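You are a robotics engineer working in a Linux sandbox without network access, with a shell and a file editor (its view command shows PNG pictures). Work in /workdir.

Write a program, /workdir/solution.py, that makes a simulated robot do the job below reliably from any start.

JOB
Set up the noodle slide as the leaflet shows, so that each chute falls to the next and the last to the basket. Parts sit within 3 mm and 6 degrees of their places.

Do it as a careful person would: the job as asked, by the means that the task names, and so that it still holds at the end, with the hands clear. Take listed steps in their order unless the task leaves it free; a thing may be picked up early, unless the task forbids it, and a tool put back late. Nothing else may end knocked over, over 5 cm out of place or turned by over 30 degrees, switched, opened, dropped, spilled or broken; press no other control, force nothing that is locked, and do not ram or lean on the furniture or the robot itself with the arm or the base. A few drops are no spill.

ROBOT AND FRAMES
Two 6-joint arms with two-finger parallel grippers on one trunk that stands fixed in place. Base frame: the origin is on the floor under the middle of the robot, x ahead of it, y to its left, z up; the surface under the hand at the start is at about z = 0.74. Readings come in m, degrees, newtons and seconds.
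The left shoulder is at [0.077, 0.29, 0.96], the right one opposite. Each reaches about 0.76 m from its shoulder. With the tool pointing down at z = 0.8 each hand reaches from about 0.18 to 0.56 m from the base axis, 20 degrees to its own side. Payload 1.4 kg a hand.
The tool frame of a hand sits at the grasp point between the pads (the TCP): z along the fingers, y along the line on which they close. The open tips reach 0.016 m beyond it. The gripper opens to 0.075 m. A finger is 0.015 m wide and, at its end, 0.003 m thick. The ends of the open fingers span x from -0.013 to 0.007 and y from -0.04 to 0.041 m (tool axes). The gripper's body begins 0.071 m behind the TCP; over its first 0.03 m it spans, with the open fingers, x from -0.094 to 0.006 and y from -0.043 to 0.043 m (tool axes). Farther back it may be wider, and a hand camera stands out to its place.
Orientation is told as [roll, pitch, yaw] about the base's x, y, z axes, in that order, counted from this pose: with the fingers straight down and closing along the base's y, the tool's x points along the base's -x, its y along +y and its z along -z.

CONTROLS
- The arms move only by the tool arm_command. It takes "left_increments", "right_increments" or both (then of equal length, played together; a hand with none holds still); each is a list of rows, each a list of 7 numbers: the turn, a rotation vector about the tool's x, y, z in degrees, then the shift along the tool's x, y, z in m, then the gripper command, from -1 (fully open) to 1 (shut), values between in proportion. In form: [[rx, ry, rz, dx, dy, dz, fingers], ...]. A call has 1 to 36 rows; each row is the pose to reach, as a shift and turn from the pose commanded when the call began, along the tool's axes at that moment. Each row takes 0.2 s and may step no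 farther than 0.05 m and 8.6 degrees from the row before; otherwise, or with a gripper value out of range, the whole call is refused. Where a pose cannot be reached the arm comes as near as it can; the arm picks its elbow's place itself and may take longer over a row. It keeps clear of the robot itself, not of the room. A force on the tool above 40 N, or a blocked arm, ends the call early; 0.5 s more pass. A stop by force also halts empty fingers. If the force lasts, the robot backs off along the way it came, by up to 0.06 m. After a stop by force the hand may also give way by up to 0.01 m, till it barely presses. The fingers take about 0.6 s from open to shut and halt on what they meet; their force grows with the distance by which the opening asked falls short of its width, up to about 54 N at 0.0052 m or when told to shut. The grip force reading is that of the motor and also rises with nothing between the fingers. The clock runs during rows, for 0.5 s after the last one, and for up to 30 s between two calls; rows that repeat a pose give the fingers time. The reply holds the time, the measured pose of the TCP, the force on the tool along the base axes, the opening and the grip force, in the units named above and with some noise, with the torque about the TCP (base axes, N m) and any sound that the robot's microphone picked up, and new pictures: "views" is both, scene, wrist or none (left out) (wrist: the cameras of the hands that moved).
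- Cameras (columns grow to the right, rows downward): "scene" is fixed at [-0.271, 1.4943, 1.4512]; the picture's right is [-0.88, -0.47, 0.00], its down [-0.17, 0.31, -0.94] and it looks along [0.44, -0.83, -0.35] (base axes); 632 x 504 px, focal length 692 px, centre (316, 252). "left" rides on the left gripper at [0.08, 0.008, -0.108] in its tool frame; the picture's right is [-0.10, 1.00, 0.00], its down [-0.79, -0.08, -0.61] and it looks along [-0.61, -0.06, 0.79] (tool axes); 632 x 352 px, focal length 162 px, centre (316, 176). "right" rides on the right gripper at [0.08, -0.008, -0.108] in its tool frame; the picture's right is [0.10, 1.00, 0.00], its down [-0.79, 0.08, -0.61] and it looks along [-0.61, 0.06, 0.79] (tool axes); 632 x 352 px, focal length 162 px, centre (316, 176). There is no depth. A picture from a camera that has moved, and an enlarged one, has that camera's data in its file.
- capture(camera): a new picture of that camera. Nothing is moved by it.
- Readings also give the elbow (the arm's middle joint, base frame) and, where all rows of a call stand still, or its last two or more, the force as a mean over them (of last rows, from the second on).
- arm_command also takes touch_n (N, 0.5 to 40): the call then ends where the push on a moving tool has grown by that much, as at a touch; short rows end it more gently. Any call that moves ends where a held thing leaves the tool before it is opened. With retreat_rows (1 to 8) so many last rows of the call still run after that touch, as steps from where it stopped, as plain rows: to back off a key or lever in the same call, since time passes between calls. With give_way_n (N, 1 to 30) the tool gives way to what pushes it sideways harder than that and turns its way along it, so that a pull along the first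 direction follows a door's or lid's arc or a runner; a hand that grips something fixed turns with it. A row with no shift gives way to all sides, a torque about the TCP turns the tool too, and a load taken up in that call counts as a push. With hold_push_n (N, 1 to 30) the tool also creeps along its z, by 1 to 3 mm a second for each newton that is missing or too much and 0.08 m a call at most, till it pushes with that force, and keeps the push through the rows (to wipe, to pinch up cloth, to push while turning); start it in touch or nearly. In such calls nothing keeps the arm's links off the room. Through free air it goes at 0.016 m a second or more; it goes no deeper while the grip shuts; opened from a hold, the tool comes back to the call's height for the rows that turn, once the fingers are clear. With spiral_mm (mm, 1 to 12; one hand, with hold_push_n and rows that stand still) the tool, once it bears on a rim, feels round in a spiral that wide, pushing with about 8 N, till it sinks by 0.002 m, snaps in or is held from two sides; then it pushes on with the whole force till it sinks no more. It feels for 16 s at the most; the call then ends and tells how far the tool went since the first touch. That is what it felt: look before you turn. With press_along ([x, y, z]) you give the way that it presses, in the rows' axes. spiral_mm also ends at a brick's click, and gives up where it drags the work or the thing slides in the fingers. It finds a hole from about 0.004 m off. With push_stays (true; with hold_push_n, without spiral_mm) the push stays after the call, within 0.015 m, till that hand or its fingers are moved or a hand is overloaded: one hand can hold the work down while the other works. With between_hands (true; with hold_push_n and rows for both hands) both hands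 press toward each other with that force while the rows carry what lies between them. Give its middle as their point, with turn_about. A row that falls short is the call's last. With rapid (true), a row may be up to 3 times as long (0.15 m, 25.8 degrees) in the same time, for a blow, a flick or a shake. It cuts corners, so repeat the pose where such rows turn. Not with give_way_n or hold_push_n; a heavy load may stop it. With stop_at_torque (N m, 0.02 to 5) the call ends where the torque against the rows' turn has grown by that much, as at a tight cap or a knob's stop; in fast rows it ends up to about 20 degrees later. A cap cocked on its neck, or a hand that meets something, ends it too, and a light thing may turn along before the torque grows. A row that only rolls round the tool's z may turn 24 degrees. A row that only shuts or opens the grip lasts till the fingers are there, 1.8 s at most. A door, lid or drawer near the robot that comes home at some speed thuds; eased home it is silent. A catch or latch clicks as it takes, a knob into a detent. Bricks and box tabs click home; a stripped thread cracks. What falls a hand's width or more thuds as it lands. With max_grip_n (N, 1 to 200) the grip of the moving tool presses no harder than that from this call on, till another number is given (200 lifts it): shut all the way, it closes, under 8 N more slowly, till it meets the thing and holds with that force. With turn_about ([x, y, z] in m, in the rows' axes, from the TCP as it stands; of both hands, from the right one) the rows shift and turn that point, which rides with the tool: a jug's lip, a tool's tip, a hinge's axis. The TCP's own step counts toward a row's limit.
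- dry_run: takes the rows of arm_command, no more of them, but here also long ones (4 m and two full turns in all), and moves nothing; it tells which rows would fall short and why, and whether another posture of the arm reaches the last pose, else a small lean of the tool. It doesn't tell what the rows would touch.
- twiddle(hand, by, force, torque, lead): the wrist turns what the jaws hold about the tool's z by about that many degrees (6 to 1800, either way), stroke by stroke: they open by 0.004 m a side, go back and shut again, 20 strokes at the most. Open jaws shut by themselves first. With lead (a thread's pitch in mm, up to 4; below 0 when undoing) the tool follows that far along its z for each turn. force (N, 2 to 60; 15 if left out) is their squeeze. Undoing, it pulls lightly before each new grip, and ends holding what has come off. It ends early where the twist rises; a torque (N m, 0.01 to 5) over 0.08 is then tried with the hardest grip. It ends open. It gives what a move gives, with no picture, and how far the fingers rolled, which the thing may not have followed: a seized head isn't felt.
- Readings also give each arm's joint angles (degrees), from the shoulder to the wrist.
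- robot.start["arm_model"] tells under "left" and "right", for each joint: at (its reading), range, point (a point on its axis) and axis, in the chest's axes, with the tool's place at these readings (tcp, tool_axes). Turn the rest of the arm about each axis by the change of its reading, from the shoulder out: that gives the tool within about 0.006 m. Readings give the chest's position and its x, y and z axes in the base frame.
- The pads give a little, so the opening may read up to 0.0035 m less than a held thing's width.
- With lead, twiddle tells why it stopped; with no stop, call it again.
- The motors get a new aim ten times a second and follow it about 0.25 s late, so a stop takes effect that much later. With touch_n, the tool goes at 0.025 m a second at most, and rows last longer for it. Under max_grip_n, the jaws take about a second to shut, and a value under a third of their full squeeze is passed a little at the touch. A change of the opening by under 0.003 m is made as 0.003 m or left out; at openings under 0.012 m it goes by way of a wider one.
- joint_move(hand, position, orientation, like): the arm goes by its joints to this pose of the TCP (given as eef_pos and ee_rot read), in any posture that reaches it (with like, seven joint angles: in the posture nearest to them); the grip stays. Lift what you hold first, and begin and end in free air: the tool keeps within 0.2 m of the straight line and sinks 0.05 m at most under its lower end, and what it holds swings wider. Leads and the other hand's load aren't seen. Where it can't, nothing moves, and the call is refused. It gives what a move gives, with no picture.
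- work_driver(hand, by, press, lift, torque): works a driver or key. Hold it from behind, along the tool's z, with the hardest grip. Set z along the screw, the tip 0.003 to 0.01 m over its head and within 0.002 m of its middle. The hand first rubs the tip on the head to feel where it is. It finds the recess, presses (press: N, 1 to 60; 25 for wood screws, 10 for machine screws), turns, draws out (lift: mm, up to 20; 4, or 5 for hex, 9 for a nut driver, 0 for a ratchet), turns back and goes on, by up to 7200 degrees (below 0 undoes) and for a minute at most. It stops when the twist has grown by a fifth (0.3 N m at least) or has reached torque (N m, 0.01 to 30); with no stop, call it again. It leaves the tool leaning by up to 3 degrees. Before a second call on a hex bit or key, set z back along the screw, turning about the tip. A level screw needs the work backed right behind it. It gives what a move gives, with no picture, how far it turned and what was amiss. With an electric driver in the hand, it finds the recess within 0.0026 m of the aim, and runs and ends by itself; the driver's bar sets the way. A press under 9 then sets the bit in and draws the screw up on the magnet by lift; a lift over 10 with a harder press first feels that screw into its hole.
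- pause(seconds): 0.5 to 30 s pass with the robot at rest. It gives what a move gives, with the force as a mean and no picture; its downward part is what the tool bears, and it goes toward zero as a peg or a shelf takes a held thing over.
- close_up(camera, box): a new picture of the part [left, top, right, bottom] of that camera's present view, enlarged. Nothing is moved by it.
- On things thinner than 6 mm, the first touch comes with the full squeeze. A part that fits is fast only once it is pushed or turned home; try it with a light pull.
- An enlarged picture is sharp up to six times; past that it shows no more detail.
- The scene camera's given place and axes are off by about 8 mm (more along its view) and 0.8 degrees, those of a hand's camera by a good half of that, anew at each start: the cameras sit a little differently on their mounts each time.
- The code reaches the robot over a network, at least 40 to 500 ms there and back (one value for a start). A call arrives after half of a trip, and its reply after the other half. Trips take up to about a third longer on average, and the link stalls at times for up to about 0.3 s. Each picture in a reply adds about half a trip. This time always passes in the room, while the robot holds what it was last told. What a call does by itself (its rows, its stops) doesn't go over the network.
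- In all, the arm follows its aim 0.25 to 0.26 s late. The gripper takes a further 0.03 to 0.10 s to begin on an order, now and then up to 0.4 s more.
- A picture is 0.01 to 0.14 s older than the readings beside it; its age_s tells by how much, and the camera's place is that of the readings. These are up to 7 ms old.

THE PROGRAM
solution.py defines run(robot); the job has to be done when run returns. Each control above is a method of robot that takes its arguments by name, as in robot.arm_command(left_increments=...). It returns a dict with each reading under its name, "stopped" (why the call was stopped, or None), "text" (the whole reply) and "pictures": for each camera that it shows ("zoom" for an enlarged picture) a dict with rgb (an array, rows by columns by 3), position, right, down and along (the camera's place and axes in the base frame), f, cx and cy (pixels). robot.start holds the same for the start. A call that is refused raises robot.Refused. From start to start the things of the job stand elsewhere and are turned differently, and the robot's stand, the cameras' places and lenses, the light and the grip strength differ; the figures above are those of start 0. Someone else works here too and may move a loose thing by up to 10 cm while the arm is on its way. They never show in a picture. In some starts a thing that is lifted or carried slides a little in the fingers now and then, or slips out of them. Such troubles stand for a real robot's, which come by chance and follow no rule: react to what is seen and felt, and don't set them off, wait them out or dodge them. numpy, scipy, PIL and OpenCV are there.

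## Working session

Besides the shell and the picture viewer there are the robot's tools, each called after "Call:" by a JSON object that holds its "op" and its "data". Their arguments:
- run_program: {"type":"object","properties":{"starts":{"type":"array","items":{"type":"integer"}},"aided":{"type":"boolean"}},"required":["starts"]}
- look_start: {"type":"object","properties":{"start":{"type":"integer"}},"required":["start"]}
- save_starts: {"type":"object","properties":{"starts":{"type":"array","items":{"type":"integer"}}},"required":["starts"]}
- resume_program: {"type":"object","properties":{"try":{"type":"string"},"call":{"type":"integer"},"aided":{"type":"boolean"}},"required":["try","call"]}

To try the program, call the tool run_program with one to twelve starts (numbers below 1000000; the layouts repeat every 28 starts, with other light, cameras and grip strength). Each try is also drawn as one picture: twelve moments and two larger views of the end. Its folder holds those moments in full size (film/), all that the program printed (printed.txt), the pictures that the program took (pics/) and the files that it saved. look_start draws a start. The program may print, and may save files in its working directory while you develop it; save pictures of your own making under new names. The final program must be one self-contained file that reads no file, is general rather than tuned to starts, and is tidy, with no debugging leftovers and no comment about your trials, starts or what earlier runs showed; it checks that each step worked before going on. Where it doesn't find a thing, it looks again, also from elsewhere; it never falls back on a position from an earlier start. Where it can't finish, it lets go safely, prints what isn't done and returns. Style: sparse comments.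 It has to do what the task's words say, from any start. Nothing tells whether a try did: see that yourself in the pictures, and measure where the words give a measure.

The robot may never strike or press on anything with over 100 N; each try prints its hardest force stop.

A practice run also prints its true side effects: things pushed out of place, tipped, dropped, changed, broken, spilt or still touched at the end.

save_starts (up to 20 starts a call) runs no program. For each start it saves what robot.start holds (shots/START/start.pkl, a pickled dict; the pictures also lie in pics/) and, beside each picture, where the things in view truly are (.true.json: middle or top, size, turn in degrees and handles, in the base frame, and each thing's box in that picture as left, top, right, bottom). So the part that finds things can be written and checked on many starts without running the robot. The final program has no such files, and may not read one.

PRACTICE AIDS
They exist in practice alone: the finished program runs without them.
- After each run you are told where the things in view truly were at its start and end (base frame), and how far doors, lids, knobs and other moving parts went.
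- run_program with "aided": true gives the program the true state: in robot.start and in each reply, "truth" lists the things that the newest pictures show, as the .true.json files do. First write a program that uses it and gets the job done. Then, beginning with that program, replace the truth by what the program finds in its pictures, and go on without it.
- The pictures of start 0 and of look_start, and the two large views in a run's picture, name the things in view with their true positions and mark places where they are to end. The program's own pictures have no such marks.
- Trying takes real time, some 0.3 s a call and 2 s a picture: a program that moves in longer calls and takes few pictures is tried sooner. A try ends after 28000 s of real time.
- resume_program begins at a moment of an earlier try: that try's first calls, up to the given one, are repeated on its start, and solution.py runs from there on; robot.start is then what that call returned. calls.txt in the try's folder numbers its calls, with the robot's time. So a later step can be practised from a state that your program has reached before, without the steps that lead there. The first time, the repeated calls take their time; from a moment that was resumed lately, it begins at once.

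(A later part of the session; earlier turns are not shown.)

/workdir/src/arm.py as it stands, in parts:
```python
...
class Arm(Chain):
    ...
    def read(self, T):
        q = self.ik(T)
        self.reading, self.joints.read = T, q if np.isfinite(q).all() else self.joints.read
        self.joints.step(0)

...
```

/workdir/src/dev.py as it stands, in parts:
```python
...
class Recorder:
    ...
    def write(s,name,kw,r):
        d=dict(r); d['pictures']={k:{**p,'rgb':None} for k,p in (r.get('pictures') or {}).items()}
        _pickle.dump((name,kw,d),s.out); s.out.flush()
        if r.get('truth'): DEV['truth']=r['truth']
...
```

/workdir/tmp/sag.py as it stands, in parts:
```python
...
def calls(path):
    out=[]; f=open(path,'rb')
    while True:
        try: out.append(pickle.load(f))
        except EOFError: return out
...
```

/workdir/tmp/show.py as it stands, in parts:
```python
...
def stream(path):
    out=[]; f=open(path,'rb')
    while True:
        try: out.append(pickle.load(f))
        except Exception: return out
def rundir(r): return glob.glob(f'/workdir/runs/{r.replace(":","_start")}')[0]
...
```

```bash
cd /workdir && cat src/fit.py
```

```text
# ------------------------------------------------- fitting shapes to pictures

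def spread(metres, degrees):
    """Covariance of a pose, along and about its own axes."""
    return np.diag(np.r_[np.broadcast_to(metres, 3), rad(np.broadcast_to(degrees, 3))] ** 2)


def carried(D):
    """Maps a small motion of a frame to that of a frame fixed to it at D."""
    R, (x, y, z), out = D[:3, :3].T, D[:3, 3], np.zeros((6, 6))
    out[:3, :3], out[:3, 3:], out[3:, 3:] = R, R @ np.array([[0, z, -y], [-z, 0, x], [y, -x, 0]]), R
    return out


def felt_at(D, doubt):
    return carried(D) @ doubt @ carried(D).T


def level_doubt(T, metres, degrees):
    """A doubt given along and about the room's axes, in those of the pose T."""
    return felt_at(pose(T[:3, :3]), spread(metres, degrees))


class Body:
    """A pose, maybe riding on another body."""

    def __init__(self, T, shape=None, parent=None):
        self.T, self.shape, self.parent = T, shape, parent
        self.match, self.detail, self.seen = 0.0, 0.0, 0

    def place(self):
        return self.T if self.parent is None else self.parent.place() @ self.T

    def chain(self):
        return [self] + (self.parent.chain() if self.parent else [])

    def step(self, d):
        self.T = nudge(self.T, d)

    def lever(self, place):
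        return carried(inv(self.place()) @ place)

    def corners(self, margin=0.0):
        return apply(self.place(), self.shape.middle + CORNERS * (self.shape.high - self.shape.middle + margin))


class View:
    """A picture taken by a camera, which is a body; `screen` holds what of the robot may be in the way."""

    def __init__(self, picture, camera, grey, screen=()):
        self.rgb, self.camera, self.grey, self.screen = picture['rgb'], camera, grey, list(screen)
        self.f, self.centre = picture['f'], np.array([picture['cx'], picture['cy']]) - 0.5
        self.size = np.array(self.rgb.shape[1::-1])
        self.n = picture.get('n')  #DBG
        self.smooth = cv2.GaussianBlur(self.rgb.astype(np.float32), (0, 0), 0.7)

    def pixels(self, X):
        return self.centre + self.f * X[..., :2] / np.maximum(X[..., 2:], 1e-3)

    def project(self, P):
        return self.pixels(apply(inv(self.camera.place()), P))

    def rays(self, pixels):
        d = (np.asarray(pixels, float) - self.centre) / self.f
        return np.concatenate([d, np.ones(d.shape[:-1] + (1,))], -1)

    def on_level(self, pixels, z):
        T = self.camera.place()
        d = self.rays(pixels) @ T[:3, :3].T
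        return T[:3, 3] + d * ((z - T[2, 3]) / np.minimum(d[..., 2:], -1e-6))

    def inside(self, pixels, border=0):
        return ((pixels >= border) & (pixels <= self.size - 1 - border)).all(-1)

    def box_round(self, points):
        """The smallest sharp part of the view that holds the points."""
        p = np.clip(self.project(points), 0, self.size)
        half = self.size / 2 * np.clip((np.ptp(p, axis=0) / self.size).max(), 1 / 6, 1)
        middle = np.clip((p.min(0) + p.max(0)) / 2, half, self.size - half)
        return [int(round(v)) for v in (*(middle - half), *(middle + half))]

    def trace(self, rays, bodies):
        """Depth and paint of what each ray meets first."""
        depth, paint = np.full(len(rays), np.inf), np.zeros(len(rays), int)
        camera = self.camera.place()
        for body in list(bodies) + self.screen:
            D = inv(body.place()) @ camera
            local = rays @ D[:3, :3].T
            step = 1 / np.where(np.abs(local) < 1e-9, 1e-9, local)
            a, b = (body.shape.low - D[:3, 3]) * step, (body.shape.high - D[:3, 3]) * step
            near = np.flatnonzero(np.maximum(np.minimum(a, b).max(1), 0) <= np.maximum(a, b).min(1))
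            for i in np.array_split(near, len(near) // 4000 + 1) if len(near) else ():
                d, tri = cast(D[:3, 3], local[i], body.shape.tris)
                wins = d < depth[i]
                depth[i[wins]], paint[i[wins]] = d[wins], body.shape.paint[tri[wins]]
        return depth, paint


class Outline:
    """Points on a body's visible edges in a view, and the picture's edges near them."""

    def __init__(self, view, body, bodies, spacing=4.0):
        self.view, self.body = view, body
        shape, D = body.shape, inv(view.camera.place()) @ body.place()
        facing = (shape.normals * (inv(D)[:3, 3] - shape.ends[:, :1])).sum(2) > 0
        rim = facing[:, 0] != facing[:, 1]
        edges = np.flatnonzero(rim | facing.all(1) & shape.crease)
        ends = apply(D, shape.ends[edges])
        length = norm(ends[:, 1] - ends[:, 0]) * view.f / np.maximum(ends[..., 2].min(1), 0.08)
        count = np.ceil(length / spacing).astype(int)
        e = np.repeat(edges, count)
        s = (np.arange(len(e)) - np.repeat(np.cumsum(count) - count, count) + 0.5) / np.repeat(count, count)
        along = shape.ends[e, 1] - shape.ends[e, 0]
        P = shape.ends[e, 0] + s[:, None] * along
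        X = apply(D, P)
        p = view.pixels(X)
        tangent = view.pixels(apply(D, P + 1e-4 * unit(along))) - p
        normal = unit(tangent)[:, ::-1] * [1, -1]
        face = np.where(facing[e, 0], 0, 1)
        into = view.pixels(apply(D, P + 1e-4 * shape.inward[e, face])) - p
        normal *= np.where((normal * into).sum(1) > 0, -1, 1)[:, None]
        cell = np.c_[np.floor(p / (0.7 * spacing)), np.round(1.3 * normal)]
        keep = np.flatnonzero((X[:, 2] > 0.03) & view.inside(p, 3))
        if len(keep):
            keep = keep[view.trace(view.rays(p[keep]), bodies)[0] > X[keep, 2] - 0.0008]
            keep = keep[np.unique(cell[keep], axis=0, return_index=True)[1]]
        faint = ~rim[e] & (shape.sides[e, 0] == shape.sides[e, 1])
        if len(keep):
            i, j = keep[spatial.cKDTree(p[keep]).query_pairs(4.5, output_type='ndarray')].T
            gap = np.abs(((p[i] - p[j]) * normal[i]).sum(1))
            crowded = (np.abs((normal[i] * normal[j]).sum(1)) > 0.9) & (gap > 0.6) & (gap < 3.2)
            keep = keep[~(faint[keep] & np.isin(keep, np.r_[i[crowded], j[crowded]]))]
        self.P, self.p, self.normal, self.rim = P[keep], p[keep], normal[keep], rim[e[keep]]
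        beside = np.concatenate([self.p - 2 * self.normal, self.p + 2 * self.normal])
        self.inner, self.outer = view.trace(view.rays(beside), bodies if len(keep) else [])[1].reshape(2, -1)

    def __len__(self):
        return len(self.P)

    def search(self, reach):
        """The likeliest edges on each normal: where they lie, and how well they suit."""
        t = np.arange(-reach - 3, reach + 4, dtype=np.float32)
        line = self.p[:, None] + t[:, None] * self.normal[:, None]
        side = self.normal[:, None, ::-1] * [1, -1]
        colour = sum(cv2.remap(self.view.smooth, (line + k * side).astype(np.float32), None, cv2.INTER_LINEAR,
                               borderMode=cv2.BORDER_REPLICATE) for k in (-1.5, 0, 1.5)) / 3
        slope = norm(colour[:, 3:-1] - colour[:, 1:-3]) / 2
        before, at, after = slope[:, :-2], slope[:, 1:-1], slope[:, 2:]
        contrast = at / (2.5 + 0.03 * colour[:, 3:-3].mean(2))
        suits = np.where((at > before) & (at >= after), contrast ** 3 / (1 + contrast ** 3), 0)
        suits *= self.paint_suits(colour) * self.view.inside(line[:, 3:-3], 2)
        where = t[3:-3] + 0.5 * (before - after) / np.minimum(before - 2 * at + after, -1e-6)
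        best = np.argsort(-suits, axis=1)[:, :5]
        self.where, self.suits = np.take_along_axis(where, best, 1), np.take_along_axis(suits, best, 1)

    def paint_suits(self, colour):
        like, rows = likeness(colour, self.view.grey), np.arange(len(colour))
        inner, outer = self.inner[:, None], self.outer[:, None]
        shade = 0.6 * ramp(colour.max(2), 75, 45)
        within = np.maximum(np.where(inner == OTHER, 0.5, like[rows, 1:-5, self.inner]), shade[:, 1:-5])
        foreign = 1 - like[rows, 5:-1, self.inner] * np.where(np.isin(inner, (WHITE, CREAM, BLACK)), 0.5, 1)
        beyond = np.where(outer == OTHER, foreign, like[rows, 5:-1, self.outer])
        return (0.05 + 0.95 * within) * (0.25 + 0.75 * np.maximum(beyond, shade[:, 5:-1]))

    def linearise(self):
        """How far each point has moved along its normal, and the derivative by the body's pose."""
        D = inv(self.view.camera.place()) @ self.body.place()
        X = apply(D, self.P)
        z = np.maximum(X[:, 2:], 1e-2)
        g = np.c_[self.normal, -(self.normal * X[:, :2] / z).sum(1)] * self.view.f / z @ D[:3, :3]
        return ((self.view.pixels(X) - self.p) * self.normal).sum(1), np.c_[g, np.cross(self.P, g)]

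    def pull(self, now, width):
        """Weight of each point, and the way to the edge that it most likely belongs to."""
        gap = self.where - now[..., None]
        w = self.suits * np.exp(-0.5 * (gap / np.reshape(width, (-1, 1))) ** 2)
        total = w.sum(-1)
        return total / (total + 0.15), (w * gap).sum(-1) / (total + 1e-9)

    def trust(self, width):
        """Neighbouring points err together, so each counts for less than one."""
        return 1 / ((0.5 + 0.3 * width) ** 2 * max(4.0, len(self) / 40))


def outlines_of(views, bodies, sought, reach):
    outlines = [o for o in (Outline(v, b, bodies) for v in views for b in sought) if len(o)]
    for outline in outlines:
        outline.search(reach)
    return outlines


def grade(sought, outlines):
    for body in sought:
        own = [o for o in outlines if o.body is body]
        weight = np.concatenate([o.pull(o.linearise()[0], 1.0)[0] for o in own] + [[0]])
        rim = np.concatenate([o.rim for o in own] + [[True]])
        body.seen, body.match, body.detail = rim.sum(), np.mean(weight[rim] > 0.5), weight.mean()


def motion(body, place, free):
    """How a frame at `place` that is fixed to the body moves with each of the free bodies."""
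    out = np.zeros((6, 6 * len(free)))
    for link in body.chain() if body else ():
        if link in free:
            k = 6 * free.index(link)
            out[:, k:k + 6] = link.lever(place)
    return out


def fit(views, bodies, sought, free, doubt, reaches, rounds=5):
    """Moves the free bodies till the sought ones suit the views. Gives the step and the new doubt."""
    stiffness, taken = inv(doubt), np.zeros(len(doubt))
    for stage, reach in enumerate(reaches):
        outlines = outlines_of(views, bodies, sought, reach)
        levers = [motion(o.body, o.body.place(), free) - motion(o.view.camera, o.body.place(), free) for o in outlines]
        limits = [1.5 + 2 * np.sqrt(np.abs((J @ (M @ inv(stiffness) @ M.T) * J).sum(1)))
                  for M, (_, J) in zip(levers, map(Outline.linearise, outlines))]
        last = reaches[stage + 1] / 3 if stage + 1 < len(reaches) else 0.8
        for widest in np.geomspace(reach / 2, last, rounds):
            H, b = stiffness.copy(), -stiffness @ taken
            for outline, M, limit in zip(outlines, levers, limits):
                now, J = outline.linearise()
                width = np.minimum(limit, widest)
                weight, gap = outline.pull(now, width)
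                weight *= outline.trust(width)
                H += M.T @ (J.T @ (J * weight[:, None])) @ M
                b += M.T @ (J.T @ (weight * gap))
            doubt = inv(H)
            step = doubt @ b
            taken += step
            for body, d in zip(free, step.reshape(-1, 6)):
                body.step(d)
    grade(sought, outlines)
    return taken, (doubt + doubt.T) / 2


def cast_about(views, bodies, body, doubt, reach, starts=40):
    """Moves one body to the best of the poses that are reached from many starts within its doubt."""
    outlines = outlines_of(views, bodies, [body], reach)
    slopes, stiffness = [o.linearise()[1] for o in outlines], inv(doubt)
    x = np.random.default_rng(0).multivariate_normal(np.zeros(6), doubt, starts)
    x[0] = 0
    for width in np.geomspace(reach / 5, 1.5, 10):
        H, b = np.tile(stiffness, (starts, 1, 1)), -x @ stiffness
        worth = (x * b).sum(1) / 2
        for outline, J in zip(outlines, slopes):
            weight, gap = outline.pull(x @ J.T, width)
            worth += weight.sum(1) / 2
            weight *= outline.trust(width)
            H += (J.T * weight[:, None]) @ J
            b += (weight * gap) @ J
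        x = x + np.linalg.solve(H, b[..., None])[..., 0]
    body.step(x[worth.argmax()])


class Belief:
    """The joint doubt of all uncertain bodies: a Kalman filter on their poses."""

    def __init__(self):
        self.bodies, self.doubt = [], np.zeros((0, 0))

    def rows(self, bodies):
        return np.array([6 * self.bodies.index(b) + k for b in bodies for k in range(6)], int)

    def add(self, body, doubt):
        self.drop(body)
        self.bodies = self.bodies + [body]
        self.doubt = np.pad(self.doubt, (0, 6))
        self.loosen(body, doubt)
        return body

    def drop(self, *bodies):
        others = [b for b in self.bodies if b not in bodies]
        self.bodies, self.doubt = others, self.doubt[np.ix_(*[self.rows(others)] * 2)]

    def loosen(self, body, doubt, keep=1.0):
        rows = self.rows([body])
        self.doubt[rows] *= keep
        self.doubt[:, rows] *= keep
        self.doubt[np.ix_(rows, rows)] += doubt

    def lever(self, body, frame):
        return motion(body, body.place(), self.bodies) - motion(frame, body.place(), self.bodies)

    def doubt_of(self, body, frame=None):
        M = self.lever(body, frame)
        return M @ self.doubt @ M.T

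    def hang(self, body, parent):
        """Gives a body another parent, leaving it where it is."""
        F = np.eye(len(self.doubt))
        F[self.rows([body])] = self.lever(body, parent)
        self.doubt = F @ self.doubt @ F.T
        body.T, body.parent = inv(parent.place()) @ body.place() if parent else body.place(), parent
        self.loosen(body, spread(2e-5, 0.002))

    def freeze(self, body):
        """A copy that stays behind, yet still profits from what is learnt later."""
        copy = self.add(Body(np.eye(4), parent=body), np.zeros((6, 6)))
        self.hang(copy, None)
        return copy

    def save(self):
        return self.bodies, self.doubt.copy(), [dict(vars(b)) for b in self.bodies]

    def restore(self, saved):
        self.bodies, self.doubt = saved[0], saved[1].copy()
        for body, state in zip(self.bodies, saved[2]):
            vars(body).update(state)

    def fit(self, views, bodies, sought, reaches):
        links = [link for body in [v.camera for v in views] + list(sought) for link in body.chain()]
        free = [b for b in self.bodies if b in links]
        rows = self.rows(free)
        before = self.doubt[np.ix_(rows, rows)]
        taken, after = fit(views, bodies, sought, free, before, reaches)
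        gain = np.linalg.solve(before, self.doubt[rows]).T
        for body, d in zip(self.bodies, (gain @ taken).reshape(-1, 6)):
            if body not in free:
                body.step(d)
        self.doubt = self.doubt - gain @ (before - after) @ gain.T
        self.doubt = (self.doubt + self.doubt.T) / 2
```

```bash
cd /workdir && cat src/arm.py src/seek.py src/plan.py
```

```text
# -------------------------------------------------------------------- the robot

class Setback(Exception):
    """A step that did not work out."""


def camera_of(picture):
    U, _, V = np.linalg.svd(np.c_[picture['right'], picture['down'], picture['along']])
    return pose(U @ V, picture['position'])


class Eye:
    def __init__(self, robot, name, camera):
        self.robot, self.name, self.camera = robot, name, camera
        first = robot.start['pictures'][name]
        self.whole = View(first, camera, grey_of(first['rgb']))

    def picture(self, box):
        return self.robot.close_up(camera=self.name, box=box)['pictures']['zoom']


class Joints(Body):
    """The tool's pose by the joints' readings, whose errors are learnt."""

    def __init__(self, arm):
        super().__init__(None)
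        self.arm, self.read, self.error = arm, np.zeros(6), np.zeros(6)

    def step(self, d):
        self.error = self.error + d
        self.T = self.arm.fk(self.read + self.error)

    def lever(self, place):
        return carried(inv(self.T) @ place) @ self.arm.jacobian(self.read + self.error)


class Arm(Chain):
    """Angles are the true ones: the readings with the learnt errors put right."""
    FLEX = spread(0.0008, 0.2)
    BALLS = [(1, (0.02, 0, 0.17), 0.06), (2, (0.04, 0, 0.29), 0.06), (2, (0.11, 0, 0.324), 0.05),
             (2, (0.19, 0, 0.324), 0.05), (2, (0.265, 0, 0.324), 0.055), (3, (0.3, 0, 0.36), 0.045),
             (3, (0.339, 0, 0.384), 0.05)]

    def __init__(self, robot, side, belief):
        self.robot, self.side, self.belief, self.sign = robot, side, belief, 1 if side == 'left' else -1
        super().__init__(self.sign)
        self.joints = belief.add(Joints(self), np.eye(6) * rad(2) ** 2)
        self.hand = belief.add(Body(np.eye(4), PALM, self.joints), self.FLEX)
        self.fingers = belief.add(Body(np.eye(4), None, self.hand), spread(0.0006, 0.3))
        self.note(robot.start)
        self.aim, self.opening, self.held = self.reading, OPEN, None
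        self.mount = inv(self.reading) @ camera_of(robot.start['pictures'][side])
        self.eye = Eye(robot, side, belief.add(Body(self.mount, None, self.hand), spread(0.004, 0.5)))
        self.parking = rad([25 * self.sign, -35, 25, 25, 0, 0])

    @property
    def q(self):
        return self.joints.read + self.joints.error

    @property
    def tool(self):
        return self.fingers.place()

    def solve(self, tools):
        return self.ik(tools @ inv(self.hand.T @ self.fingers.T))

    def note(self, reply):
        turn = Rotation.from_euler('xyz', reply[self.side + '_ee_rot'], degrees=True).as_matrix()
        self.width, self.force = reply[self.side + '_width'], np.array(reply[self.side + '_ft_force'])
        self.fingers.shape = fingers_shape(self.width)
        before = self.joints.read
        self.read(pose(turn @ TOOL_DOWN, reply[self.side + '_eef_pos']))
        keep = 0.95 * math.exp(-norm(self.joints.read - before) / rad(25))
        self.hand.T = blend(np.eye(4), self.hand.T, keep)
        self.belief.loosen(self.hand, (1 - keep ** 2) * self.FLEX, keep)

    def read(self, T):
        q = self.ik(T)
        self.reading, self.joints.read = T, q if np.isfinite(q).all() else self.joints.read
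        self.joints.step(0)

    def balls(self, q, width):
        """Balls that fill the arm and the hand, for rows of joint angles."""
        links, (centres, radii) = self.links(q), hand_balls(width)
        centres = [apply(links[k], [point]) for k, point, _ in self.BALLS] + [apply(links[-1] @ self.HOME, centres)]
        return np.concatenate(centres, -2), np.r_[[r for _, _, r in self.BALLS], radii]

    def view(self, points=None, box=None):
        picture = self.eye.picture(box or self.eye.whole.box_round(points))
        self.read(camera_of(picture) @ inv(self.mount))
        return View(picture, self.eye.camera, self.eye.whole.grey, [self.hand, self.fingers])

    def send(self, poses, **options):
        """Rows toward poses as they would be read."""
        fingers = 1 - 2 * self.opening / OPEN
        rows = [[float(v) for v in (*deg(d[3:]), *d[:3], fingers)] for d in offset(self.aim, np.array(poses))]
        reply = self.robot.arm_command(**{self.side + '_increments': rows}, **options)
        self.note(reply)
        self.aim = self.reading if reply['stopped'] else poses[-1]
        if reply['stopped']:
            raise Setback(reply['stopped'])

    def rows(self, start, path, pace):
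        """Rows along a path of joint angles, easing in and out."""
        path = np.concatenate([np.linspace(a, b, int(np.abs(b - a).max() / rad(3)) + 2)[1:]
                               for a, b in zip([self.ik(start) + self.joints.error, *path], path)])
        poses = np.r_[[start], self.fk(path - self.joints.error)]
        gaps = offset(poses[:-1], poses[1:])
        length = np.r_[0, np.cumsum(np.maximum(norm(gaps[:, :3]), norm(gaps[:, 3:]) / rad(200)) / pace + 1e-9)]
        count = int(length[-1]) + (3 if length[-1] > 0.7 else 1)
        speed = np.minimum(np.minimum(np.arange(count) + 1, np.arange(count)[::-1] + 1), 3)
        s = np.interp(np.cumsum(speed) / speed.sum() * length[-1], length, np.arange(len(length)))
        k = np.minimum(s.astype(int), len(gaps) - 1)
        return list(nudge(poses[k], gaps[k] * (s - k)[:, None]))

    def follow(self, *legs, pace=0.03, rest=4, **options):
        """Goes along paths of joint angles, one after the other, and comes to rest."""
        if not all(np.isfinite(leg).all() for leg in legs):
            raise Setback('out of reach')
        rows = [self.aim]
        for leg in legs:
            rows += self.rows(rows[-1], leg, pace)
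        rows = rows[1:] + rows[-1:] * rest
        for k in range(0, len(rows), 36):
            self.send(rows[k:k + 36], **options)
        lag = offset(self.aim, self.reading)
        if norm(lag[:3]) > 0.02 or norm(lag[3:]) > rad(5):
            say('LAG', mmdeg(lag))  #DBG
            self.aim = self.reading
            raise Setback('the arm fell short')

    def straight(self, *tools, **options):
        """Goes in straight lines through tool poses."""
        tools = [self.fk(self.ik(self.aim) + self.joints.error) @ self.hand.T @ self.fingers.T, *tools]
        self.follow(*[self.solve(blend(a, b, np.linspace(0, 1, 7)[1:])) for a, b in zip(tools, tools[1:])], **options)

    def grip(self, opening, force=200):
        self.opening = opening
        self.send([self.aim] * 4, max_grip_n=force)


# ------------------------------------------------------------- finding things

def sharpness(difference, level):
    contrast = difference / (6 + 0.07 * level)
    return contrast ** 2 / (1 + contrast ** 2)


class Survey:
    """Several views laid over each other on level planes: where edges and paints agree, something stands."""
    CELL, LAYER, BINS, TOP = 0.0025, 0.006, 8, 0.07

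    def __init__(self, views, low, high):
        self.views, self.layers = views, {}
        self.cells = np.stack(np.meshgrid(*[np.arange(a, b, self.CELL) for a, b in zip(low, high)], indexing='ij'), -1)
        self.size = self.cells.shape[:2]
        self.likeness, self.clear = [likeness(v.smooth, v.grey) for v in views], []
        for view in views:
            clear = np.ones(view.rgb.shape[:2], np.float32)
            for body in view.screen:
                for triangle in view.project(apply(body.place(), body.shape.tris)):
                    cv2.fillConvexPoly(clear, triangle.astype(np.int32), 0)
            self.clear.append(cv2.erode(clear, np.ones((9, 9)), borderValue=0))

    def sights(self, z):
        """For each view: the block of cells it shows at this height, their pixels, and how much it counts there."""
        points = np.dstack([self.cells, np.full(self.size, z)])
        for k, view in enumerate(self.views):
            pixels, eye = view.project(points).astype(np.float32), view.camera.place()[:3, 3]
            weight = cv2.remap(self.clear[k], pixels, None, cv2.INTER_NEAREST) * ramp(norm(points - eye), 0.75, 0.3)
            for block in ndimage.find_objects((weight > 0).astype(int)):
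                yield k, block, points[block], np.ascontiguousarray(pixels[block]), weight[block].astype(np.float32)

    def layer(self, n):
        """Maps of edges in each direction, then of each paint; from 0 to 255."""
        if n not in self.layers:
            total, count = np.zeros(self.size + (self.BINS + PAINTS,), np.float32), np.full(self.size, 0.02, np.float32)
            turn = np.arange(self.BINS) * math.pi / self.BINS
            for k, block, _, pixels, weight in self.sights(TABLE + n * self.LAYER):
                rgb = cv2.remap(self.views[k].smooth, pixels, None, cv2.INTER_LINEAR, borderMode=cv2.BORDER_REPLICATE)
                gx, gy = (cv2.Sobel(rgb, -1, *order, scale=0.25) for order in ((0, 1), (1, 0)))
                way = np.arctan2(2 * (gx * gy).sum(2), (gx * gx - gy * gy).sum(2)) / 2
                steep = norm(np.hypot(gx, gy))
                edges = sharpness(steep, rgb.mean(2))[..., None] * np.cos(way[..., None] - turn, dtype=np.float32) ** 12
                edges = cv2.dilate(edges * (steep > 0.6 * cv2.dilate(steep, np.ones((3, 3))))[..., None], np.ones((3, 3)))
                paints = self.likeness[k][tuple(np.clip(pixels + 0.5, 0, self.views[k].size - 1).astype(int).T[::-1])].swapaxes(0, 1)
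                paints[..., OTHER] = np.minimum(edges[..., :3].max(2), edges[..., 3:6].max(2))
                total[block] += weight[..., None] * np.dstack([np.maximum(edges - 0.5 * np.roll(edges, self.BINS // 2, 2), 0), paints])
                count[block] += weight
            self.layers[n] = np.ascontiguousarray(np.moveaxis(255 * total / count[..., None], 2, 0), np.uint8)
        return self.layers[n]

    def gather(self, points, channels, level):
        """The mean of the maps at these offsets from every cell."""
        total, (w, h) = np.zeros(self.size, np.uint16), self.size
        for (i, j), z, channel in zip(np.round(points[:, :2] / self.CELL).astype(int), points[:, 2], channels):
            if abs(i) < w and abs(j) < h:
                maps = self.layer(round((level + z - TABLE) / self.LAYER))[:, max(i, 0):w + min(i, 0), max(j, 0):h + min(j, 0)]
                total[max(-i, 0):w + min(-i, 0), max(-j, 0):h + min(-j, 0)] += maps[channel].max(0)
        return total / np.float32(255 * len(points))

    def scores(self, kind, rest, level):
        """How well the thing's outline from above and its paint suit each cell, for some yaws."""
        above = View(dict(rgb=np.zeros((400, 400, 3)), f=2000, cx=200, cy=200), Body(pose(np.diag([1, -1, -1]), 3 * EZ)), None)
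        body = Body(rest, kind.shape)
        outline = Outline(above, body, [body], 3)
        rim, core = apply(rest, outline.P), apply(rest, kind.core)
        some = np.flatnonzero(outline.rim & (rim[:, 2] < self.TOP))
        some, core = some[::len(some) // 80 + 1], core[core[:, 2] < self.TOP]
        rim, core, ways = rim[some], core[::len(core) // 40 + 1], np.arctan2(-outline.normal[some, 1], outline.normal[some, 0])
        span = np.diff(kind.yaws)[0] / (len(kind.turns) if abs(rest[2, 2]) > 0.99 else 1)
        yaws = kind.yaws[0] + np.linspace(0, span, int(span * norm(rim[:, :2]).max() / 0.006) + 2)[:-1]
        paints = [[self.BINS + p for p in kind.paints]] * len(core)
        for yaw in yaws:
            bins = np.round((ways + yaw) * self.BINS / math.pi).astype(int)[:, None] % self.BINS
            R = about(EZ, yaw)
            yield yaw, self.gather(rim @ R.T, bins, level) * self.gather(core @ R.T, paints, level)

    def poles(self, radius, level):
        """How much each cell looks like the foot of a white pole."""
        total, count = np.zeros(self.size, np.float32), np.full(self.size, 3, np.float32)
        for z in np.arange(0.03, 0.18, 0.025):
            for k, block, points, _, weight in self.sights(level + z):
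                view = self.views[k]
                across = unit(np.cross(points - view.camera.place()[:3, 3], EZ))
                inner, outer = (radius - 0.002) * across, (radius + 0.002) * across
                a, b, c, d, middle, above = (
                    cv2.remap(view.smooth, view.project(points + step).astype(np.float32), None, cv2.INTER_LINEAR)
                    for step in (-outer, -inner, inner, outer, 0, 0.012 * EZ))
                sides = np.minimum(sharpness(norm(a - b), b.mean(2)), sharpness(norm(d - c), c.mean(2)))
                even = 1 - sharpness(norm(middle - above), middle.mean(2))
                pole = sides * even * likeness(middle, view.grey)[..., WHITE] * ramp(np.minimum(b, c).mean(2) / (middle.mean(2) + 1), 0.3, 0.6)
                total[block] += weight * cv2.dilate(pole, np.ones((3, 3)))
                count[block] += weight
        yield 0.0, total / count

    def guesses(self, kind, rest, level):
        """The likeliest places, each with a score and its likeliest poses."""
        standing = kind is RISER and rest[2, 2] > 0.9
        yaws, scores = zip(*(self.poles(kind.shape.high[0], level) if standing else self.scores(kind, rest, level)))
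        scores = ndimage.gaussian_filter(np.array(scores), (0, 0.7, 0.7))
        best = scores.max(0)
        peaks = np.argwhere((best == ndimage.maximum_filter(best, 9)) & (best > 0.1))
        for i, j in peaks[np.argsort(-best[tuple(peaks.T)])[:80]]:
            near = scores[:, max(i - 4, 0):i + 5, max(j - 4, 0):j + 5]
            by_yaw = near.max((1, 2))
            tops = np.flatnonzero((by_yaw == ndimage.maximum_filter(by_yaw, 5, mode='wrap')) & (by_yaw > 0.7 * best[i, j]))
            tops = tops[np.argsort(-by_yaw[tops])[:2]]
            cells = [np.unravel_index(near[k].argmax(), near.shape[1:]) + np.maximum((i - 4, j - 4), 0) for k in tops]
            yield best[i, j], [upright((*self.cells[tuple(c)], level), yaws[k]) @ rest for k, c in zip(tops, cells)]


def level_at(points, things):
    """The height of the highest floor under these points."""
    return TABLE + max([t.kind.floor for t in things
                        if (np.abs(apply(inv(t.T), points)[..., :2]) < t.shape.high[:2]).all(-1).any()] + [0])


def overlap(part, things):
    points = apply(part.place(), part.kind.core)
    return max([np.mean(distance(points, block) < 0.001) for thing in things if thing is not part
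                for block in thing.solids() if not thing.kind.floor or thing.kind is BASE] + [0])


def settle(views, things, part, starts, doubt, reaches):
    """Moves a part to the best fit from several starts."""
    tries, bodies = [], [t for t in things if t is not part] + [part]
    for part.T in starts:
        fit(views, bodies, [part], [part], doubt, reaches)
        tries.append((part.detail, dict(vars(part))))
    vars(part).update(max(tries, key=lambda t: t[0])[1])
    return part


def candidates(survey, things, kind, rest, most):
    for score, starts in survey.guesses(kind, rest, TABLE + 0.003):
        part = Part(kind, starts[0])
        centre = apply(part.T, kind.shape.middle)
        level = level_at(centre if kind in STOCK else apply(part.T, kind.core), things)
        starts = [moved(T, (level - TABLE - 0.003) * EZ) for T in starts]
        part.T = starts[0]
        if overlap(part, things) < 0.1 and (level == TABLE or kind in STOCK):
            views = [v for v in survey.views if v.inside(v.project(centre), -60)]
            doubt = level_doubt(part.T, [0.006, 0.006, 0.002], [1.5, 1.5, 15])
            part.score = score  #DBG
            yield settle(views, things, part, starts, doubt, (10, 5, 3))
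            most -= 1
            if not most:
                return


def find(survey, things, kind, count, enough):
    """Adds up to `count` things of a kind; it is sought lying in other ways only if need be."""
    found = []
    for rests in kind.rests[:1], kind.rests[1:]:
        if len(found) < count:
            parts = [part for rest in rests for part in candidates(survey, things + found, kind, rest, count - len(found) + 3)]
            for part in sorted(parts, key=lambda part: -part.match):
                if len(found) < count and part.match > enough and part.seen > 30 and overlap(part, found) < 0.1:
                    found.append(part)
            say('find', kind.name, *['%.2f%s%s' % (p.match, where(p.T), '*' * (p in found)) for p in parts if p.match > 0.4])  #DBG
    things += found


# ---------------------------------------------------------------------- planning

BACK, LIFT, MARGIN, HOP = 0.06, 0.025, 0.02, 7.0
FURNITURE = [solid(2000, 2000, 0, 1000 * TABLE), rod(60, 0, 2000), rod(70, 0, 1000, (60, 300)), rod(70, 0, 1000, (60, -300))]


def gaps(arm, q, width, solids, load=None):
    """The room left round the arm, the hand and its load, for rows of joint angles."""
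    (centres, radii), n = arm.balls(q, width), len(arm.BALLS)
    groups = [(centres[:, :n], radii[:n]), (centres[:, n:], radii[n:])]
    if load:
        groups.append((apply(arm.fk(q) @ load.T, load.kind.skin), 0.005))
    return np.min([clearance(c, r, solids) for c, r in groups], 0)


def rate(arm, tools, openings, entry, solids):
    """The cost of working at each tool pose: coming or going along the fingers, and straight up or down."""
    ways = [tools, moved(tools, 0.006 * EZ), moved(tools, (entry + LIFT) * EZ), tools @ shift(z=-BACK / 2), tools @ shift(z=-BACK)]
    q, cost = arm.ik(np.stack(ways, 1)), np.full(len(tools), np.inf)
    margin = arm.margin(q).min(1)
    for opening in np.unique(openings):
        k = np.flatnonzero((margin > rad(3)) & (openings == opening))
        if len(k):
            gap = gaps(arm, q[k].reshape(-1, 6), opening, solids).reshape(len(k), -1)
            tight = ramp(gap[:, 1:].min(1), 0.01, 0) ** 2 + ramp(margin[k], rad(18), rad(3)) ** 2
            cost[k] = np.where(gap.min(1) > 0, 5 * tight, np.inf)
    return cost


def grasp_costs(arm, kind, T, solids, dearest=np.inf):
    costs, k = np.full(len(kind.costs), np.inf), kind.costs < dearest
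    costs[k] = rate(arm, T @ kind.grasps[k], kind.openings[k], kind.entry, solids) + kind.costs[k] / 2
    return costs


def by_family(kind, costs):
    """The least cost among grasps that the part's symmetry makes alike."""
    least = np.full(kind.family.max() + 1, np.inf)
    np.minimum.at(least, kind.family, costs)
    return least


def spots(part, things, rests):
    """Free places, spread over the trays and the table's front, where a part can be set down."""
    kind, others = part.kind, [t for t in things if t is not part]
    solids, out = [block for t in others for block in t.solids()], []
    for rest in rests:
        span = 2 * math.pi / (len(kind.turns) if abs(rest[2, 2]) > 0.99 else 1)
        for yaw in np.arange(0, span - 0.01, rad(45)):
            places = grid(np.arange(0.29, 0.62, 0.02), np.arange(-0.5, 0.51, 0.02), [TABLE])
            places[:, 2] = [level_at(p, others) for p in places]
            poses = upright(places, yaw) @ rest
            skin = apply(poses, kind.skin)
            strip = (places[:, 0] < 0.38) & (np.abs(places[:, 1]) < 0.35) & (skin[..., 0].min(1) > 0.26)
            usable = np.where(places[:, 2] > TABLE, places[:, 2] < TABLE + 0.01, strip)
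            room = clearance(skin + 0.001 * EZ, 0, solids)
            skin[..., 2] = TABLE + 0.04
            free = np.where(usable & (room > 0), clearance(skin, 0, solids, 0.06), 0)
            for _ in range(8):
                k = free.argmax()
                if free[k] > 0.015:
                    out.append(poses[k])
                    free[norm(places - places[k]) < 0.11] = 0
    return out


def plan(arms, things, parts, slot, shunned=()):
    """The first stage of the cheapest way of one of the parts to the slot: part, arm, grasp, and a stop if it needs one."""
    best = np.inf, None
    for rests, dearest, content in (0, 1, 1.5), (0, 9, HOP + 1), (1, 3, 3 * HOP), (4, 9, 0):
        for part in parts:
            kind, solids = part.kind, FURNITURE + [block for t in things if t is not part for block in t.solids()]
            poses = [part.place(), slot] + spots(part, things, kind.rests[:rests] if kind is not RISER else [])
            costs = np.array([[grasp_costs(arm, kind, T, solids, dearest) for T in poses] for arm in arms])
            for arm, grasp in shunned:
                costs[arms.index(arm), 0] += 6 * (norm(offset(grasp, part.place() @ kind.grasps) * [30, 30, 30, 3, 3, 3]) < 1)
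            least = np.array([[by_family(kind, row) for row in rows] for rows in costs])
            stage = np.array([(least[:, [k]] + least).min((0, 2)) for k in range(len(poses))]) + HOP
            left = csgraph.dijkstra(np.where(np.isfinite(stage), stage, 0), indices=1)
            total = costs[:, :1] + least[..., kind.family] + np.r_[np.inf, left[1:]][:, None]
            a, k, g = np.unravel_index(total.argmin(), total.shape)
            best = min(best, (total[a, k, g], (part, arms[a], g, poses[k] if k > 1 else None)), key=lambda b: b[0])
            if rests and best[0] < content:
                break
        if best[0] < content:
            break
    return best


def route(arm, goal, width, solids):
    """Joint angles to pass through on a clear way to the goal, or None."""
    rng, load, count = np.random.default_rng(0), arm.held, 240
    ends = np.array([arm.q, goal])
    stir = rng.normal(size=(count, 6)) * rad([15, 25, 20, 10, 15, 15]) * rng.uniform(0.1, 1, (count, 1))
    stir[:, 1] = -np.abs(stir[:, 1])
    stir[:, 3] -= (stir[:, 1] + stir[:, 2]) * rng.uniform(0.3, 1, count)
    nodes = ends[0] + np.outer(rng.uniform(-0.5, 1.5, count).clip(0, 1), ends[1] - ends[0]) + stir
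    nodes = np.concatenate([nodes] + [arm.ik(moved(arm.fk(ends), h * EZ)) for h in (0.03, 0.06, 0.09)])
    nodes = nodes[arm.margin(nodes) > rad(6)]
    tips, room = arm.fk(ends)[:, :3, 3], gaps(arm, ends, width, solids, load) - 0.002

    def tipped(q):
        return tilt_of(arm.fk(q) @ load.T) if load and load.kind is DISH else np.zeros(len(q))

    def clear(q):
        need = (room + 0.3 * norm(arm.fk(q)[:, None, :3, 3] - tips)).min(1).clip(max=MARGIN)
        return (gaps(arm, q, width, solids, load) >= need) & (tipped(q) < tipped(ends).max() + rad(15))

    nodes = np.r_[ends, nodes[clear(nodes)]]
    places = arm.fk(nodes)[:, :3, 3]
    length = norm(places[:, None] - places) + 0.15 * norm(nodes[:, None] - nodes)
    low = ramp(places[:, 2] - TABLE, 0.13, 0.05)
    cost, checked = length + 0.04 + 1.5 * (low[:, None] + low) * norm(places[:, None, :2] - places[:, :2]), set()
    for _ in range(600):
        far, onward = csgraph.dijkstra(cost, indices=1, return_predecessors=True)
        if not np.isfinite(far[0]):
            break
        path = [0]
        while path[-1] != 1:
            path.append(onward[path[-1]])
        for a, b in zip(path, path[1:]):
            if (a, b) not in checked and not clear(np.linspace(nodes[a], nodes[b], int(length[a, b] / 0.012) + 3)).all():
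                cost[a, b] = cost[b, a] = 0
                break
            checked.add((a, b))
        else:
            return nodes[path[1:]]
```

```bash
cd /workdir && cat tmp/show.py tmp/replay.py && grep -n -A200 'PICK 2' runs/017_start0/log.txt | cut -c1-190
```

```text
# show.py run n n n ... : overlays of the fitted outlines (yellow = matched)
from util import *
G=load('kin','shape','colour','fit','parts'); globals().update(G)
KINDS={k.name:k for k in (*STOCK,*FIXTURES,BASE)}
def stream(path):
    out=[]; f=open(path,'rb')
    while True:
        try: out.append(pickle.load(f))
        except Exception: return out
def rundir(r): return glob.glob(f'/workdir/runs/{r.replace(":","_start")}')[0]
def scene_of(d,n,snaps=None):
    sn=[s for s in (snaps or stream(d+'/snaps.pkl')) if s[0]==n]
    rgb=np.array(Image.open(f'{d}/pics/{n:03d}_zoom.png').convert('RGB'))
    if not sn: return rgb,None,None
    _,T,f,c,grey,scr,ths=sn[-1]
    v=View(dict(rgb=rgb,f=f,cx=c[0]+.5,cy=c[1]+.5),Body(T),grey,[Body(P,PALM if k=='palm' else CAMERA_HOUSING if k=='cam' else fingers_shape(k)) for k,P in scr])
    things=[Part(KINDS[k],P) for k,P,_ in ths]
    return v,things,[t for t,x in zip(things,ths) if x[2]]
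if __name__=='__main__':
    d=rundir(sys.argv[1]); snaps=stream(d+'/snaps.pkl'); ims=[]
    for n in map(int,sys.argv[2:]):
        v,things,sought=scene_of(d,n,snaps)
        im=v if things is None else overlay(G,v,things,sought)
        if im.shape[0]>352 and len(sys.argv)>4: im=cv2.resize(im,None,fx=352/504,fy=352/504,interpolation=cv2.INTER_AREA)
        cv2.putText(im,str(n),(4,16),0,0.6,(255,0,0),2); ims.append(im)
    mont(ims,2,'/workdir/tmp/a.png')
# replay.py run [own] : runs solution.py (or the run's own) on the recorded replies
from show import *
class Done(BaseException): pass
class Fake:
    class Refused(Exception): pass
    def __init__(s,d,until=1e9):
        s.d,s.calls,s.n,s.until=d,stream(d+'/calls.pkl'),0,until; s.start=s.fill(0)
    def fill(s,n):
        r=s.calls[n][2]
        for k,p in r['pictures'].items(): p['rgb']=np.array(Image.open(f'{s.d}/pics/{n:03d}_{k}.png').convert('RGB')); p['n']=n
        return r
    def __getattr__(s,name):
        def call(**kw):
            s.n+=1
            if s.n>=len(s.calls) or s.n>s.until: raise Done('end')
            if s.calls[s.n][0]!=name: raise Done('diverged at %d'%s.n)
            r=s.fill(s.n); D=s.G['DEV']; D['calls']=s.n; D['truth']=r.get('truth') or D['truth']; return r
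        return call
def replay(r,own=False,until=1e9):
    d=rundir(r); g={'__name__':'sol'}; exec(compile(open(d+'/solution.py' if own else '/workdir/solution.py').read(),'solution.py','exec'),g)
    g['DEV'].update(replay=True,logname='/workdir/tmp/replay.log'); f=Fake(d,until); f.G=g; job=g['Job'](f)
    try: job.work()
    except Done as e: print(e)
    return job,g
if __name__=='__main__': replay(sys.argv[1],len(sys.argv)>2)
103:[122 p44 152s] PICK 2 cup right 0.06 (510 -434 745 y10 t1) lean 13.73 False
104-[122 p44 152s]   go left 2 (350 435 1173 y25 t105)
105-[123 p44 155s]   go right 2 (499 -440 842 y21 t167)
106-[125 p45 157s]   inspect 0.71 201 [ 0.4  1.9  0.2  0.5 -0.6 -0.2] (511 -432 746 y10 t1) ERR(2 1 0 y-5 t1/0)
107-[127 p45 158s]   reach [ 1.6  0.8 -1.6  0.5 -0.1 -0.2] [-0.8 -0.1 -0.5  0.2  0.1  0.1]
108-[128 p45 160s]   width 51.5 53.0
109-[129 p46 160s]   gripped 0.54 [ 1.8  1.2 -1.1 -0.9 -1.3 -1.4] [0.5 0.2 0.3 0.2 0.3 2. ]
110-[130 p46 162s] put cup slot 0.01
111-[130 p46 164s]   go right 4 (511 -14 825 y31 t164)
112-[134 p49 170s]   in hand 0.48 0.15 [ 0.  -0.   0.1  0.2  0.  -0.1]
113-[134 p49 170s]   measured 0.48/531 0.97/1190 [ 0.1  0.   0.6 -0.1  0.9 -0.6] [0.2 0.2 0.1 0.2 0.2 1.4] ERR(-0 0 -0 y-7 t0/1)
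114-[135 p49 172s]   rehearse 17.5 [-0.6 -0.   3.8 -0.   0.3  0. ] False [ 0.  -1.1  0.9]
115-[138 p51 174s]   in hand 0.49 1.61 [-2.   0.6  1.  -0.6 -2.3  0.3]
116-[138 p51 175s]   measured 0.52/398 0.95/814 [-0.3  0.9 -0.1 -1.1 -0.5  0.6] [0.2 0.2 0.1 0.2 0.2 1.3] ERR(0 -1 0 y-7 t1/1)
117-[138 p51 175s]   rehearse 12.5 [ 0.4 -1.4 -1.9 -1.3 -0.1  0.2] False [1.  0.  0.7]
118-[139 p51 176s]   rehearse 12.5 [-1.1 -0.5 -1.2  0.3  0.   0.1] False [2.  0.9 0.9]
119-[140 p51 178s]   rehearse 12.5 [ 0.8  0.5  1.2  0.5 -0.2 -0. ] True [-1.   0.6  2. ]
120-[141 p51 179s]   step 9.5 [ 0.4  0.4 10.   0.4 -0.1 -0. ] [-0.7 -0.7  1. ]
121-[142 p51 179s]   step 6.5 [ 0.9  0.3  7.5  0.4 -0.1 -0. ] [-1.1 -0.9  1.8]
122-[143 p51 180s]   step 3.5 [ 0.7  0.   6.   0.6 -0.  -0. ] [3.7 2.  6.6]
123-[144 p51 181s]   step 0.5 [-0.4  0.2  4.2  0.6 -0.  -0. ] [3.4 0.7 9.7]
124-[145 p51 182s]   step -2.5 [-1.2 -1.4  2.5  0.5  0.2 -0.1] [ 2.2 -0.1 11.1]
125-[146 p51 183s]   step -5.5 [-1.4 -1.4  1.6  0.5  0.3 -0.1] [-5.8 -3.7 11.5]
126-[150 p53 187s]   seated? cup [-0.9 -0.5 -0.4 -0.3  0.8  1.2] 0.65 310 ERR(-1 -0 0 y-7 t1/0)
127-[150 p53 187s] PICK 3 cup right 0.02 (449 -371 746 y-2 t1) lean 14.18 False
128-[150 p53 187s]   go right 3 (435 -372 844 y-1 t166)
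129-[152 p54 189s]   inspect 0.68 220 [-1.2 -1.1 -0.9 -0.1  0.5 -3.9] (447 -372 745 y-6 t1) ERR(1 -2 0 y-6 t1/0)
130-[154 p54 191s]   reach [ 1.1 -0.9 -1.9 -0.3 -0.  -0.7] [-0.7  0.4 -1.3 -0.   0.3 -0.3]
131-[155 p54 192s]   width 51.3 53.0
132-[156 p55 193s]   gripped 0.53 [ 0.1 -0.9 -0.9  0.7 -0.6  2.2] [0.4 0.2 0.3 0.3 0.3 1.8]
133-[157 p55 194s] put cup slot 0.16
134-[157 p55 194s]   go right 3 (509 -84 824 y52 t165)
135-[161 p58 200s]   in hand 0.57 0.67 [ 0.   0.1  1.  -0.1  0.9 -0.2]
136-[161 p58 200s]   measured 0.50/509 0.95/1189 [ 0.1  0.1  0.8 -0.1  1.  -0.1] [0.2 0.2 0.1 0.2 0.2 1.4] ERR(0 0 0 y-4 t1/1)
137-[164 p60 203s]   in hand 0.54 1.21 [ 0.2 -0.7 -0.7  1.7 -0.6 -0.5]
138-[164 p60 203s]   measured 0.46/364 0.97/828 [ 1.1 -0.7 -1.6  1.4  0.  -0.3] [0.3 0.2 0.1 0.2 0.2 1.4] ERR(0 1 -1 y-4 t1/1)
139-[164 p60 203s]   rehearse 17.5 [0.1 2.7 0.  0.9 1.  0.3] False [-7.  -3.4 -0.2]
140-[165 p60 205s]   rehearse 12.5 [-2.6 -2.   2.6 -0.7 -0.5  0.3] False [0.3 0.2 1. ]
141-[166 p60 207s]   rehearse 12.5 [-0.4 -2.  -0.3 -0.7 -0.2  0.1] False [-5.8 -3.   0.7]
142-[167 p60 209s]   rehearse 12.5 [ 1.  -0.3  0.7 -0.4 -0.5  0. ] True [0.  0.  0.8]
143-[168 p60 209s]   step 9.5 [ 1.1 -0.5 10.5 -0.4 -0.5  0. ] [ 0.1 -0.5  0.7]
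144-[169 p60 210s]   step 6.5 [ 1.2 -1.   7.1 -0.4 -0.5 -0.1] [ 0.3 -1.4  1.3]
145-[170 p60 211s]   step 3.5 [ 0.7 -0.9  5.5 -0.4 -0.5 -0.1] [-0.7  0.4  4.3]
146-[171 p60 212s]   step 0.5 [ 0.9 -0.7  4.6 -0.3 -0.4 -0.1] [-5.9 -2.4  6.8]
147-[172 p60 212s]   step -2.5 [ 1.5  0.5  3.1 -0.1 -0.7 -0.2] [-2.7  0.4  9.3]
148-[173 p60 213s]   step -5.5 [ 1.3  2.2  0.8  0.3 -0.7 -0.3] [ 0.3  1.8 12.3]
149-[177 p62 217s]   seated? cup [ 2.1 -2.6  3.6 -7.9 -7.   0.4] 0.75 330 ERR(1 -0 -0 y-6 t11/11)
150-[177 p62 217s] SETBACK the cup is not seated
151-[177 p62 217s]   go left 1 (350 435 1173 y25 t105)
152-[178 p62 218s]   go right 2 (350 -435 1173 y-25 t105)
```

```bash
cd /workdir/tmp && python3 show.py 017:0 124 129 131 132 176 177; ls ../runs/017_start0/pics | sed -n 44,70p | tr '\n' ' '
```

```text
053_zoom.png 055_zoom.json 055_zoom.png 059_zoom.json 059_zoom.png 062_zoom.json 062_zoom.png 065_zoom.json 065_zoom.png 067_zoom.json 067_zoom.png 070_zoom.json 070_zoom.png 072_zoom.json 072_zoom.png 075_zoom.json 075_zoom.png 080_zoom.json 080_zoom.png 083_zoom.json 083_zoom.png 084_zoom.json 084_zoom.png 085_zoom.json 085_zoom.png 097_zoom.json 097_zoom.png Traceback (most recent call last):
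  File "/workdir/tmp/show.py", line 22, in <module>
    v,things,sought=scene_of(d,n,snaps)
                    ~~~~~~~~^^^^^^^^^^^
  File "/workdir/tmp/show.py", line 13, in scene_of
    rgb=np.array(Image.open(f'{d}/pics/{n:03d}_zoom.png').convert('RGB'))
                 ~~~~~~~~~~^^^^^^^^^^^^^^^^^^^^^^^^^^^^^^
    fp = builtins.open(filename, "rb")
FileNotFoundError: [Errno 2] No such file or directory: '/workdir/runs/017_start0/pics/124_zoom.png'
```

```bash
cd /workdir/tmp && ls ../runs/017_start0/pics/*.png | xargs -n1 basename | cut -c1-3 | tr '\n' ' '; python3 show.py 017:0 125 129 132 133 176 177
```

```text
000 000 000 004 005 008 011 013 016 017 022 025 028 030 033 034 040 043 045 048 050 053 055 059 062 065 067 070 072 075 080 083 084 085 097 098 112 113 117 121 126 127 128 135 136 149 150 154 158 162 163 164 168 169 181 182 184 189 192 193 194 196 197 211 212 Traceback (most recent call last):
  File "/workdir/tmp/show.py", line 22, in <module>
    v,things,sought=scene_of(d,n,snaps)
                    ~~~~~~~~^^^^^^^^^^^
  File "/workdir/tmp/show.py", line 13, in scene_of
    rgb=np.array(Image.open(f'{d}/pics/{n:03d}_zoom.png').convert('RGB'))
                 ~~~~~~~~~~^^^^^^^^^^^^^^^^^^^^^^^^^^^^^^
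    fp = builtins.open(filename, "rb")
FileNotFoundError: [Errno 2] No such file or directory: '/workdir/runs/017_start0/pics/125_zoom.png'
```

```bash
cd /workdir/runs/017_start0 && ls && head -30 calls.txt | cut -c1-150 && tail -5 calls.txt | cut -c1-150; cd /workdir/tmp; python3 -c "
from show import *
d=rundir('017:0'); print([s[0] for s in stream(d+'/snaps.pkl')])"
```

```text
calls.pkl
calls.txt
film
film.png
log.txt
pics
printed.txt
snaps.pkl
solution.py
1 4.7 s arm_command
2 7.8 s arm_command
3 8.1 s close_up
4 9.1 s close_up
5 13.2 s arm_command
6 13.6 s close_up
7 19.0 s arm_command
8 19.4 s close_up
9 23.4 s arm_command
10 23.8 s close_up
11 26.9 s arm_command
12 27.3 s close_up
13 27.8 s close_up
14 31.3 s arm_command
15 36.3 s arm_command
16 41.2 s arm_command
17 41.5 s close_up
18 45.8 s arm_command
19 46.1 s close_up
20 51.6 s arm_command
21 52.0 s close_up
22 56.1 s arm_command
23 56.4 s close_up
24 59.5 s arm_command
25 59.9 s close_up
26 60.4 s close_up
27 64.0 s arm_command
28 65.9 s arm_command
29 71.0 s arm_command
30 71.3 s close_up
175 419.9 s arm_command
176 420.3 s close_up
177 420.7 s close_up
178 423.4 s arm_command
179 429.4 s arm_command
[4, 6, 8, 10, 12, 17, 19, 21, 23, 25, 30, 32, 34, 36, 38, 40, 42, 45, 47, 49, 51, 53, 55, 32, 34, 36, 38, 40, 42, 45, 47, 49, 51, 53, 55, 57, 61, 64, 65, 66, 75, 76, 88, 89, 88, 89, 92, 96, 100, 101, 102, 108, 109, 121, 122, 121, 122, 125, 129, 132, 133, 134, 137, 138, 149, 150, 149, 150, 152, 156, 159, 160, 161, 163, 164, 176, 177, 176, 177]
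```

```bash
cd /workdir/tmp && python3 - <<'E'
import re
s=open('show.py').read()
s=s.replace("def scene_of(","""_F={}
def picfile(d,n,k='zoom'):
    if n==0: return f'{d}/pics/000_{k}.png'
    if d not in _F:
        ns=[i for i,c in enumerate(stream(d+'/calls.pkl')) if i and c[2]['pictures']]
        fs=sorted({int(os.path.basename(f).split('_')[0]) for f in glob.glob(d+'/pics/*.png')}-{0})
        _F[d]=dict(zip(ns,fs))
    return f'{d}/pics/{_F[d][n]:03d}_{k}.png'
def scene_of(""")
s=s.replace("Image.open(f'{d}/pics/{n:03d}_zoom.png')","Image.open(picfile(d,n))")
s=s.replace("from util import *","from util import *\nimport os")
open('show.py','w').write(s)
s=open('replay.py').read()
s=s.replace("Image.open(f'{s.d}/pics/{n:03d}_{k}.png')","Image.open(picfile(s.d,n,k))")
open('replay.py','w').write(s)
E
python3 show.py 017:0 125 129 132 133 176 177
```

```text
(no output)
```

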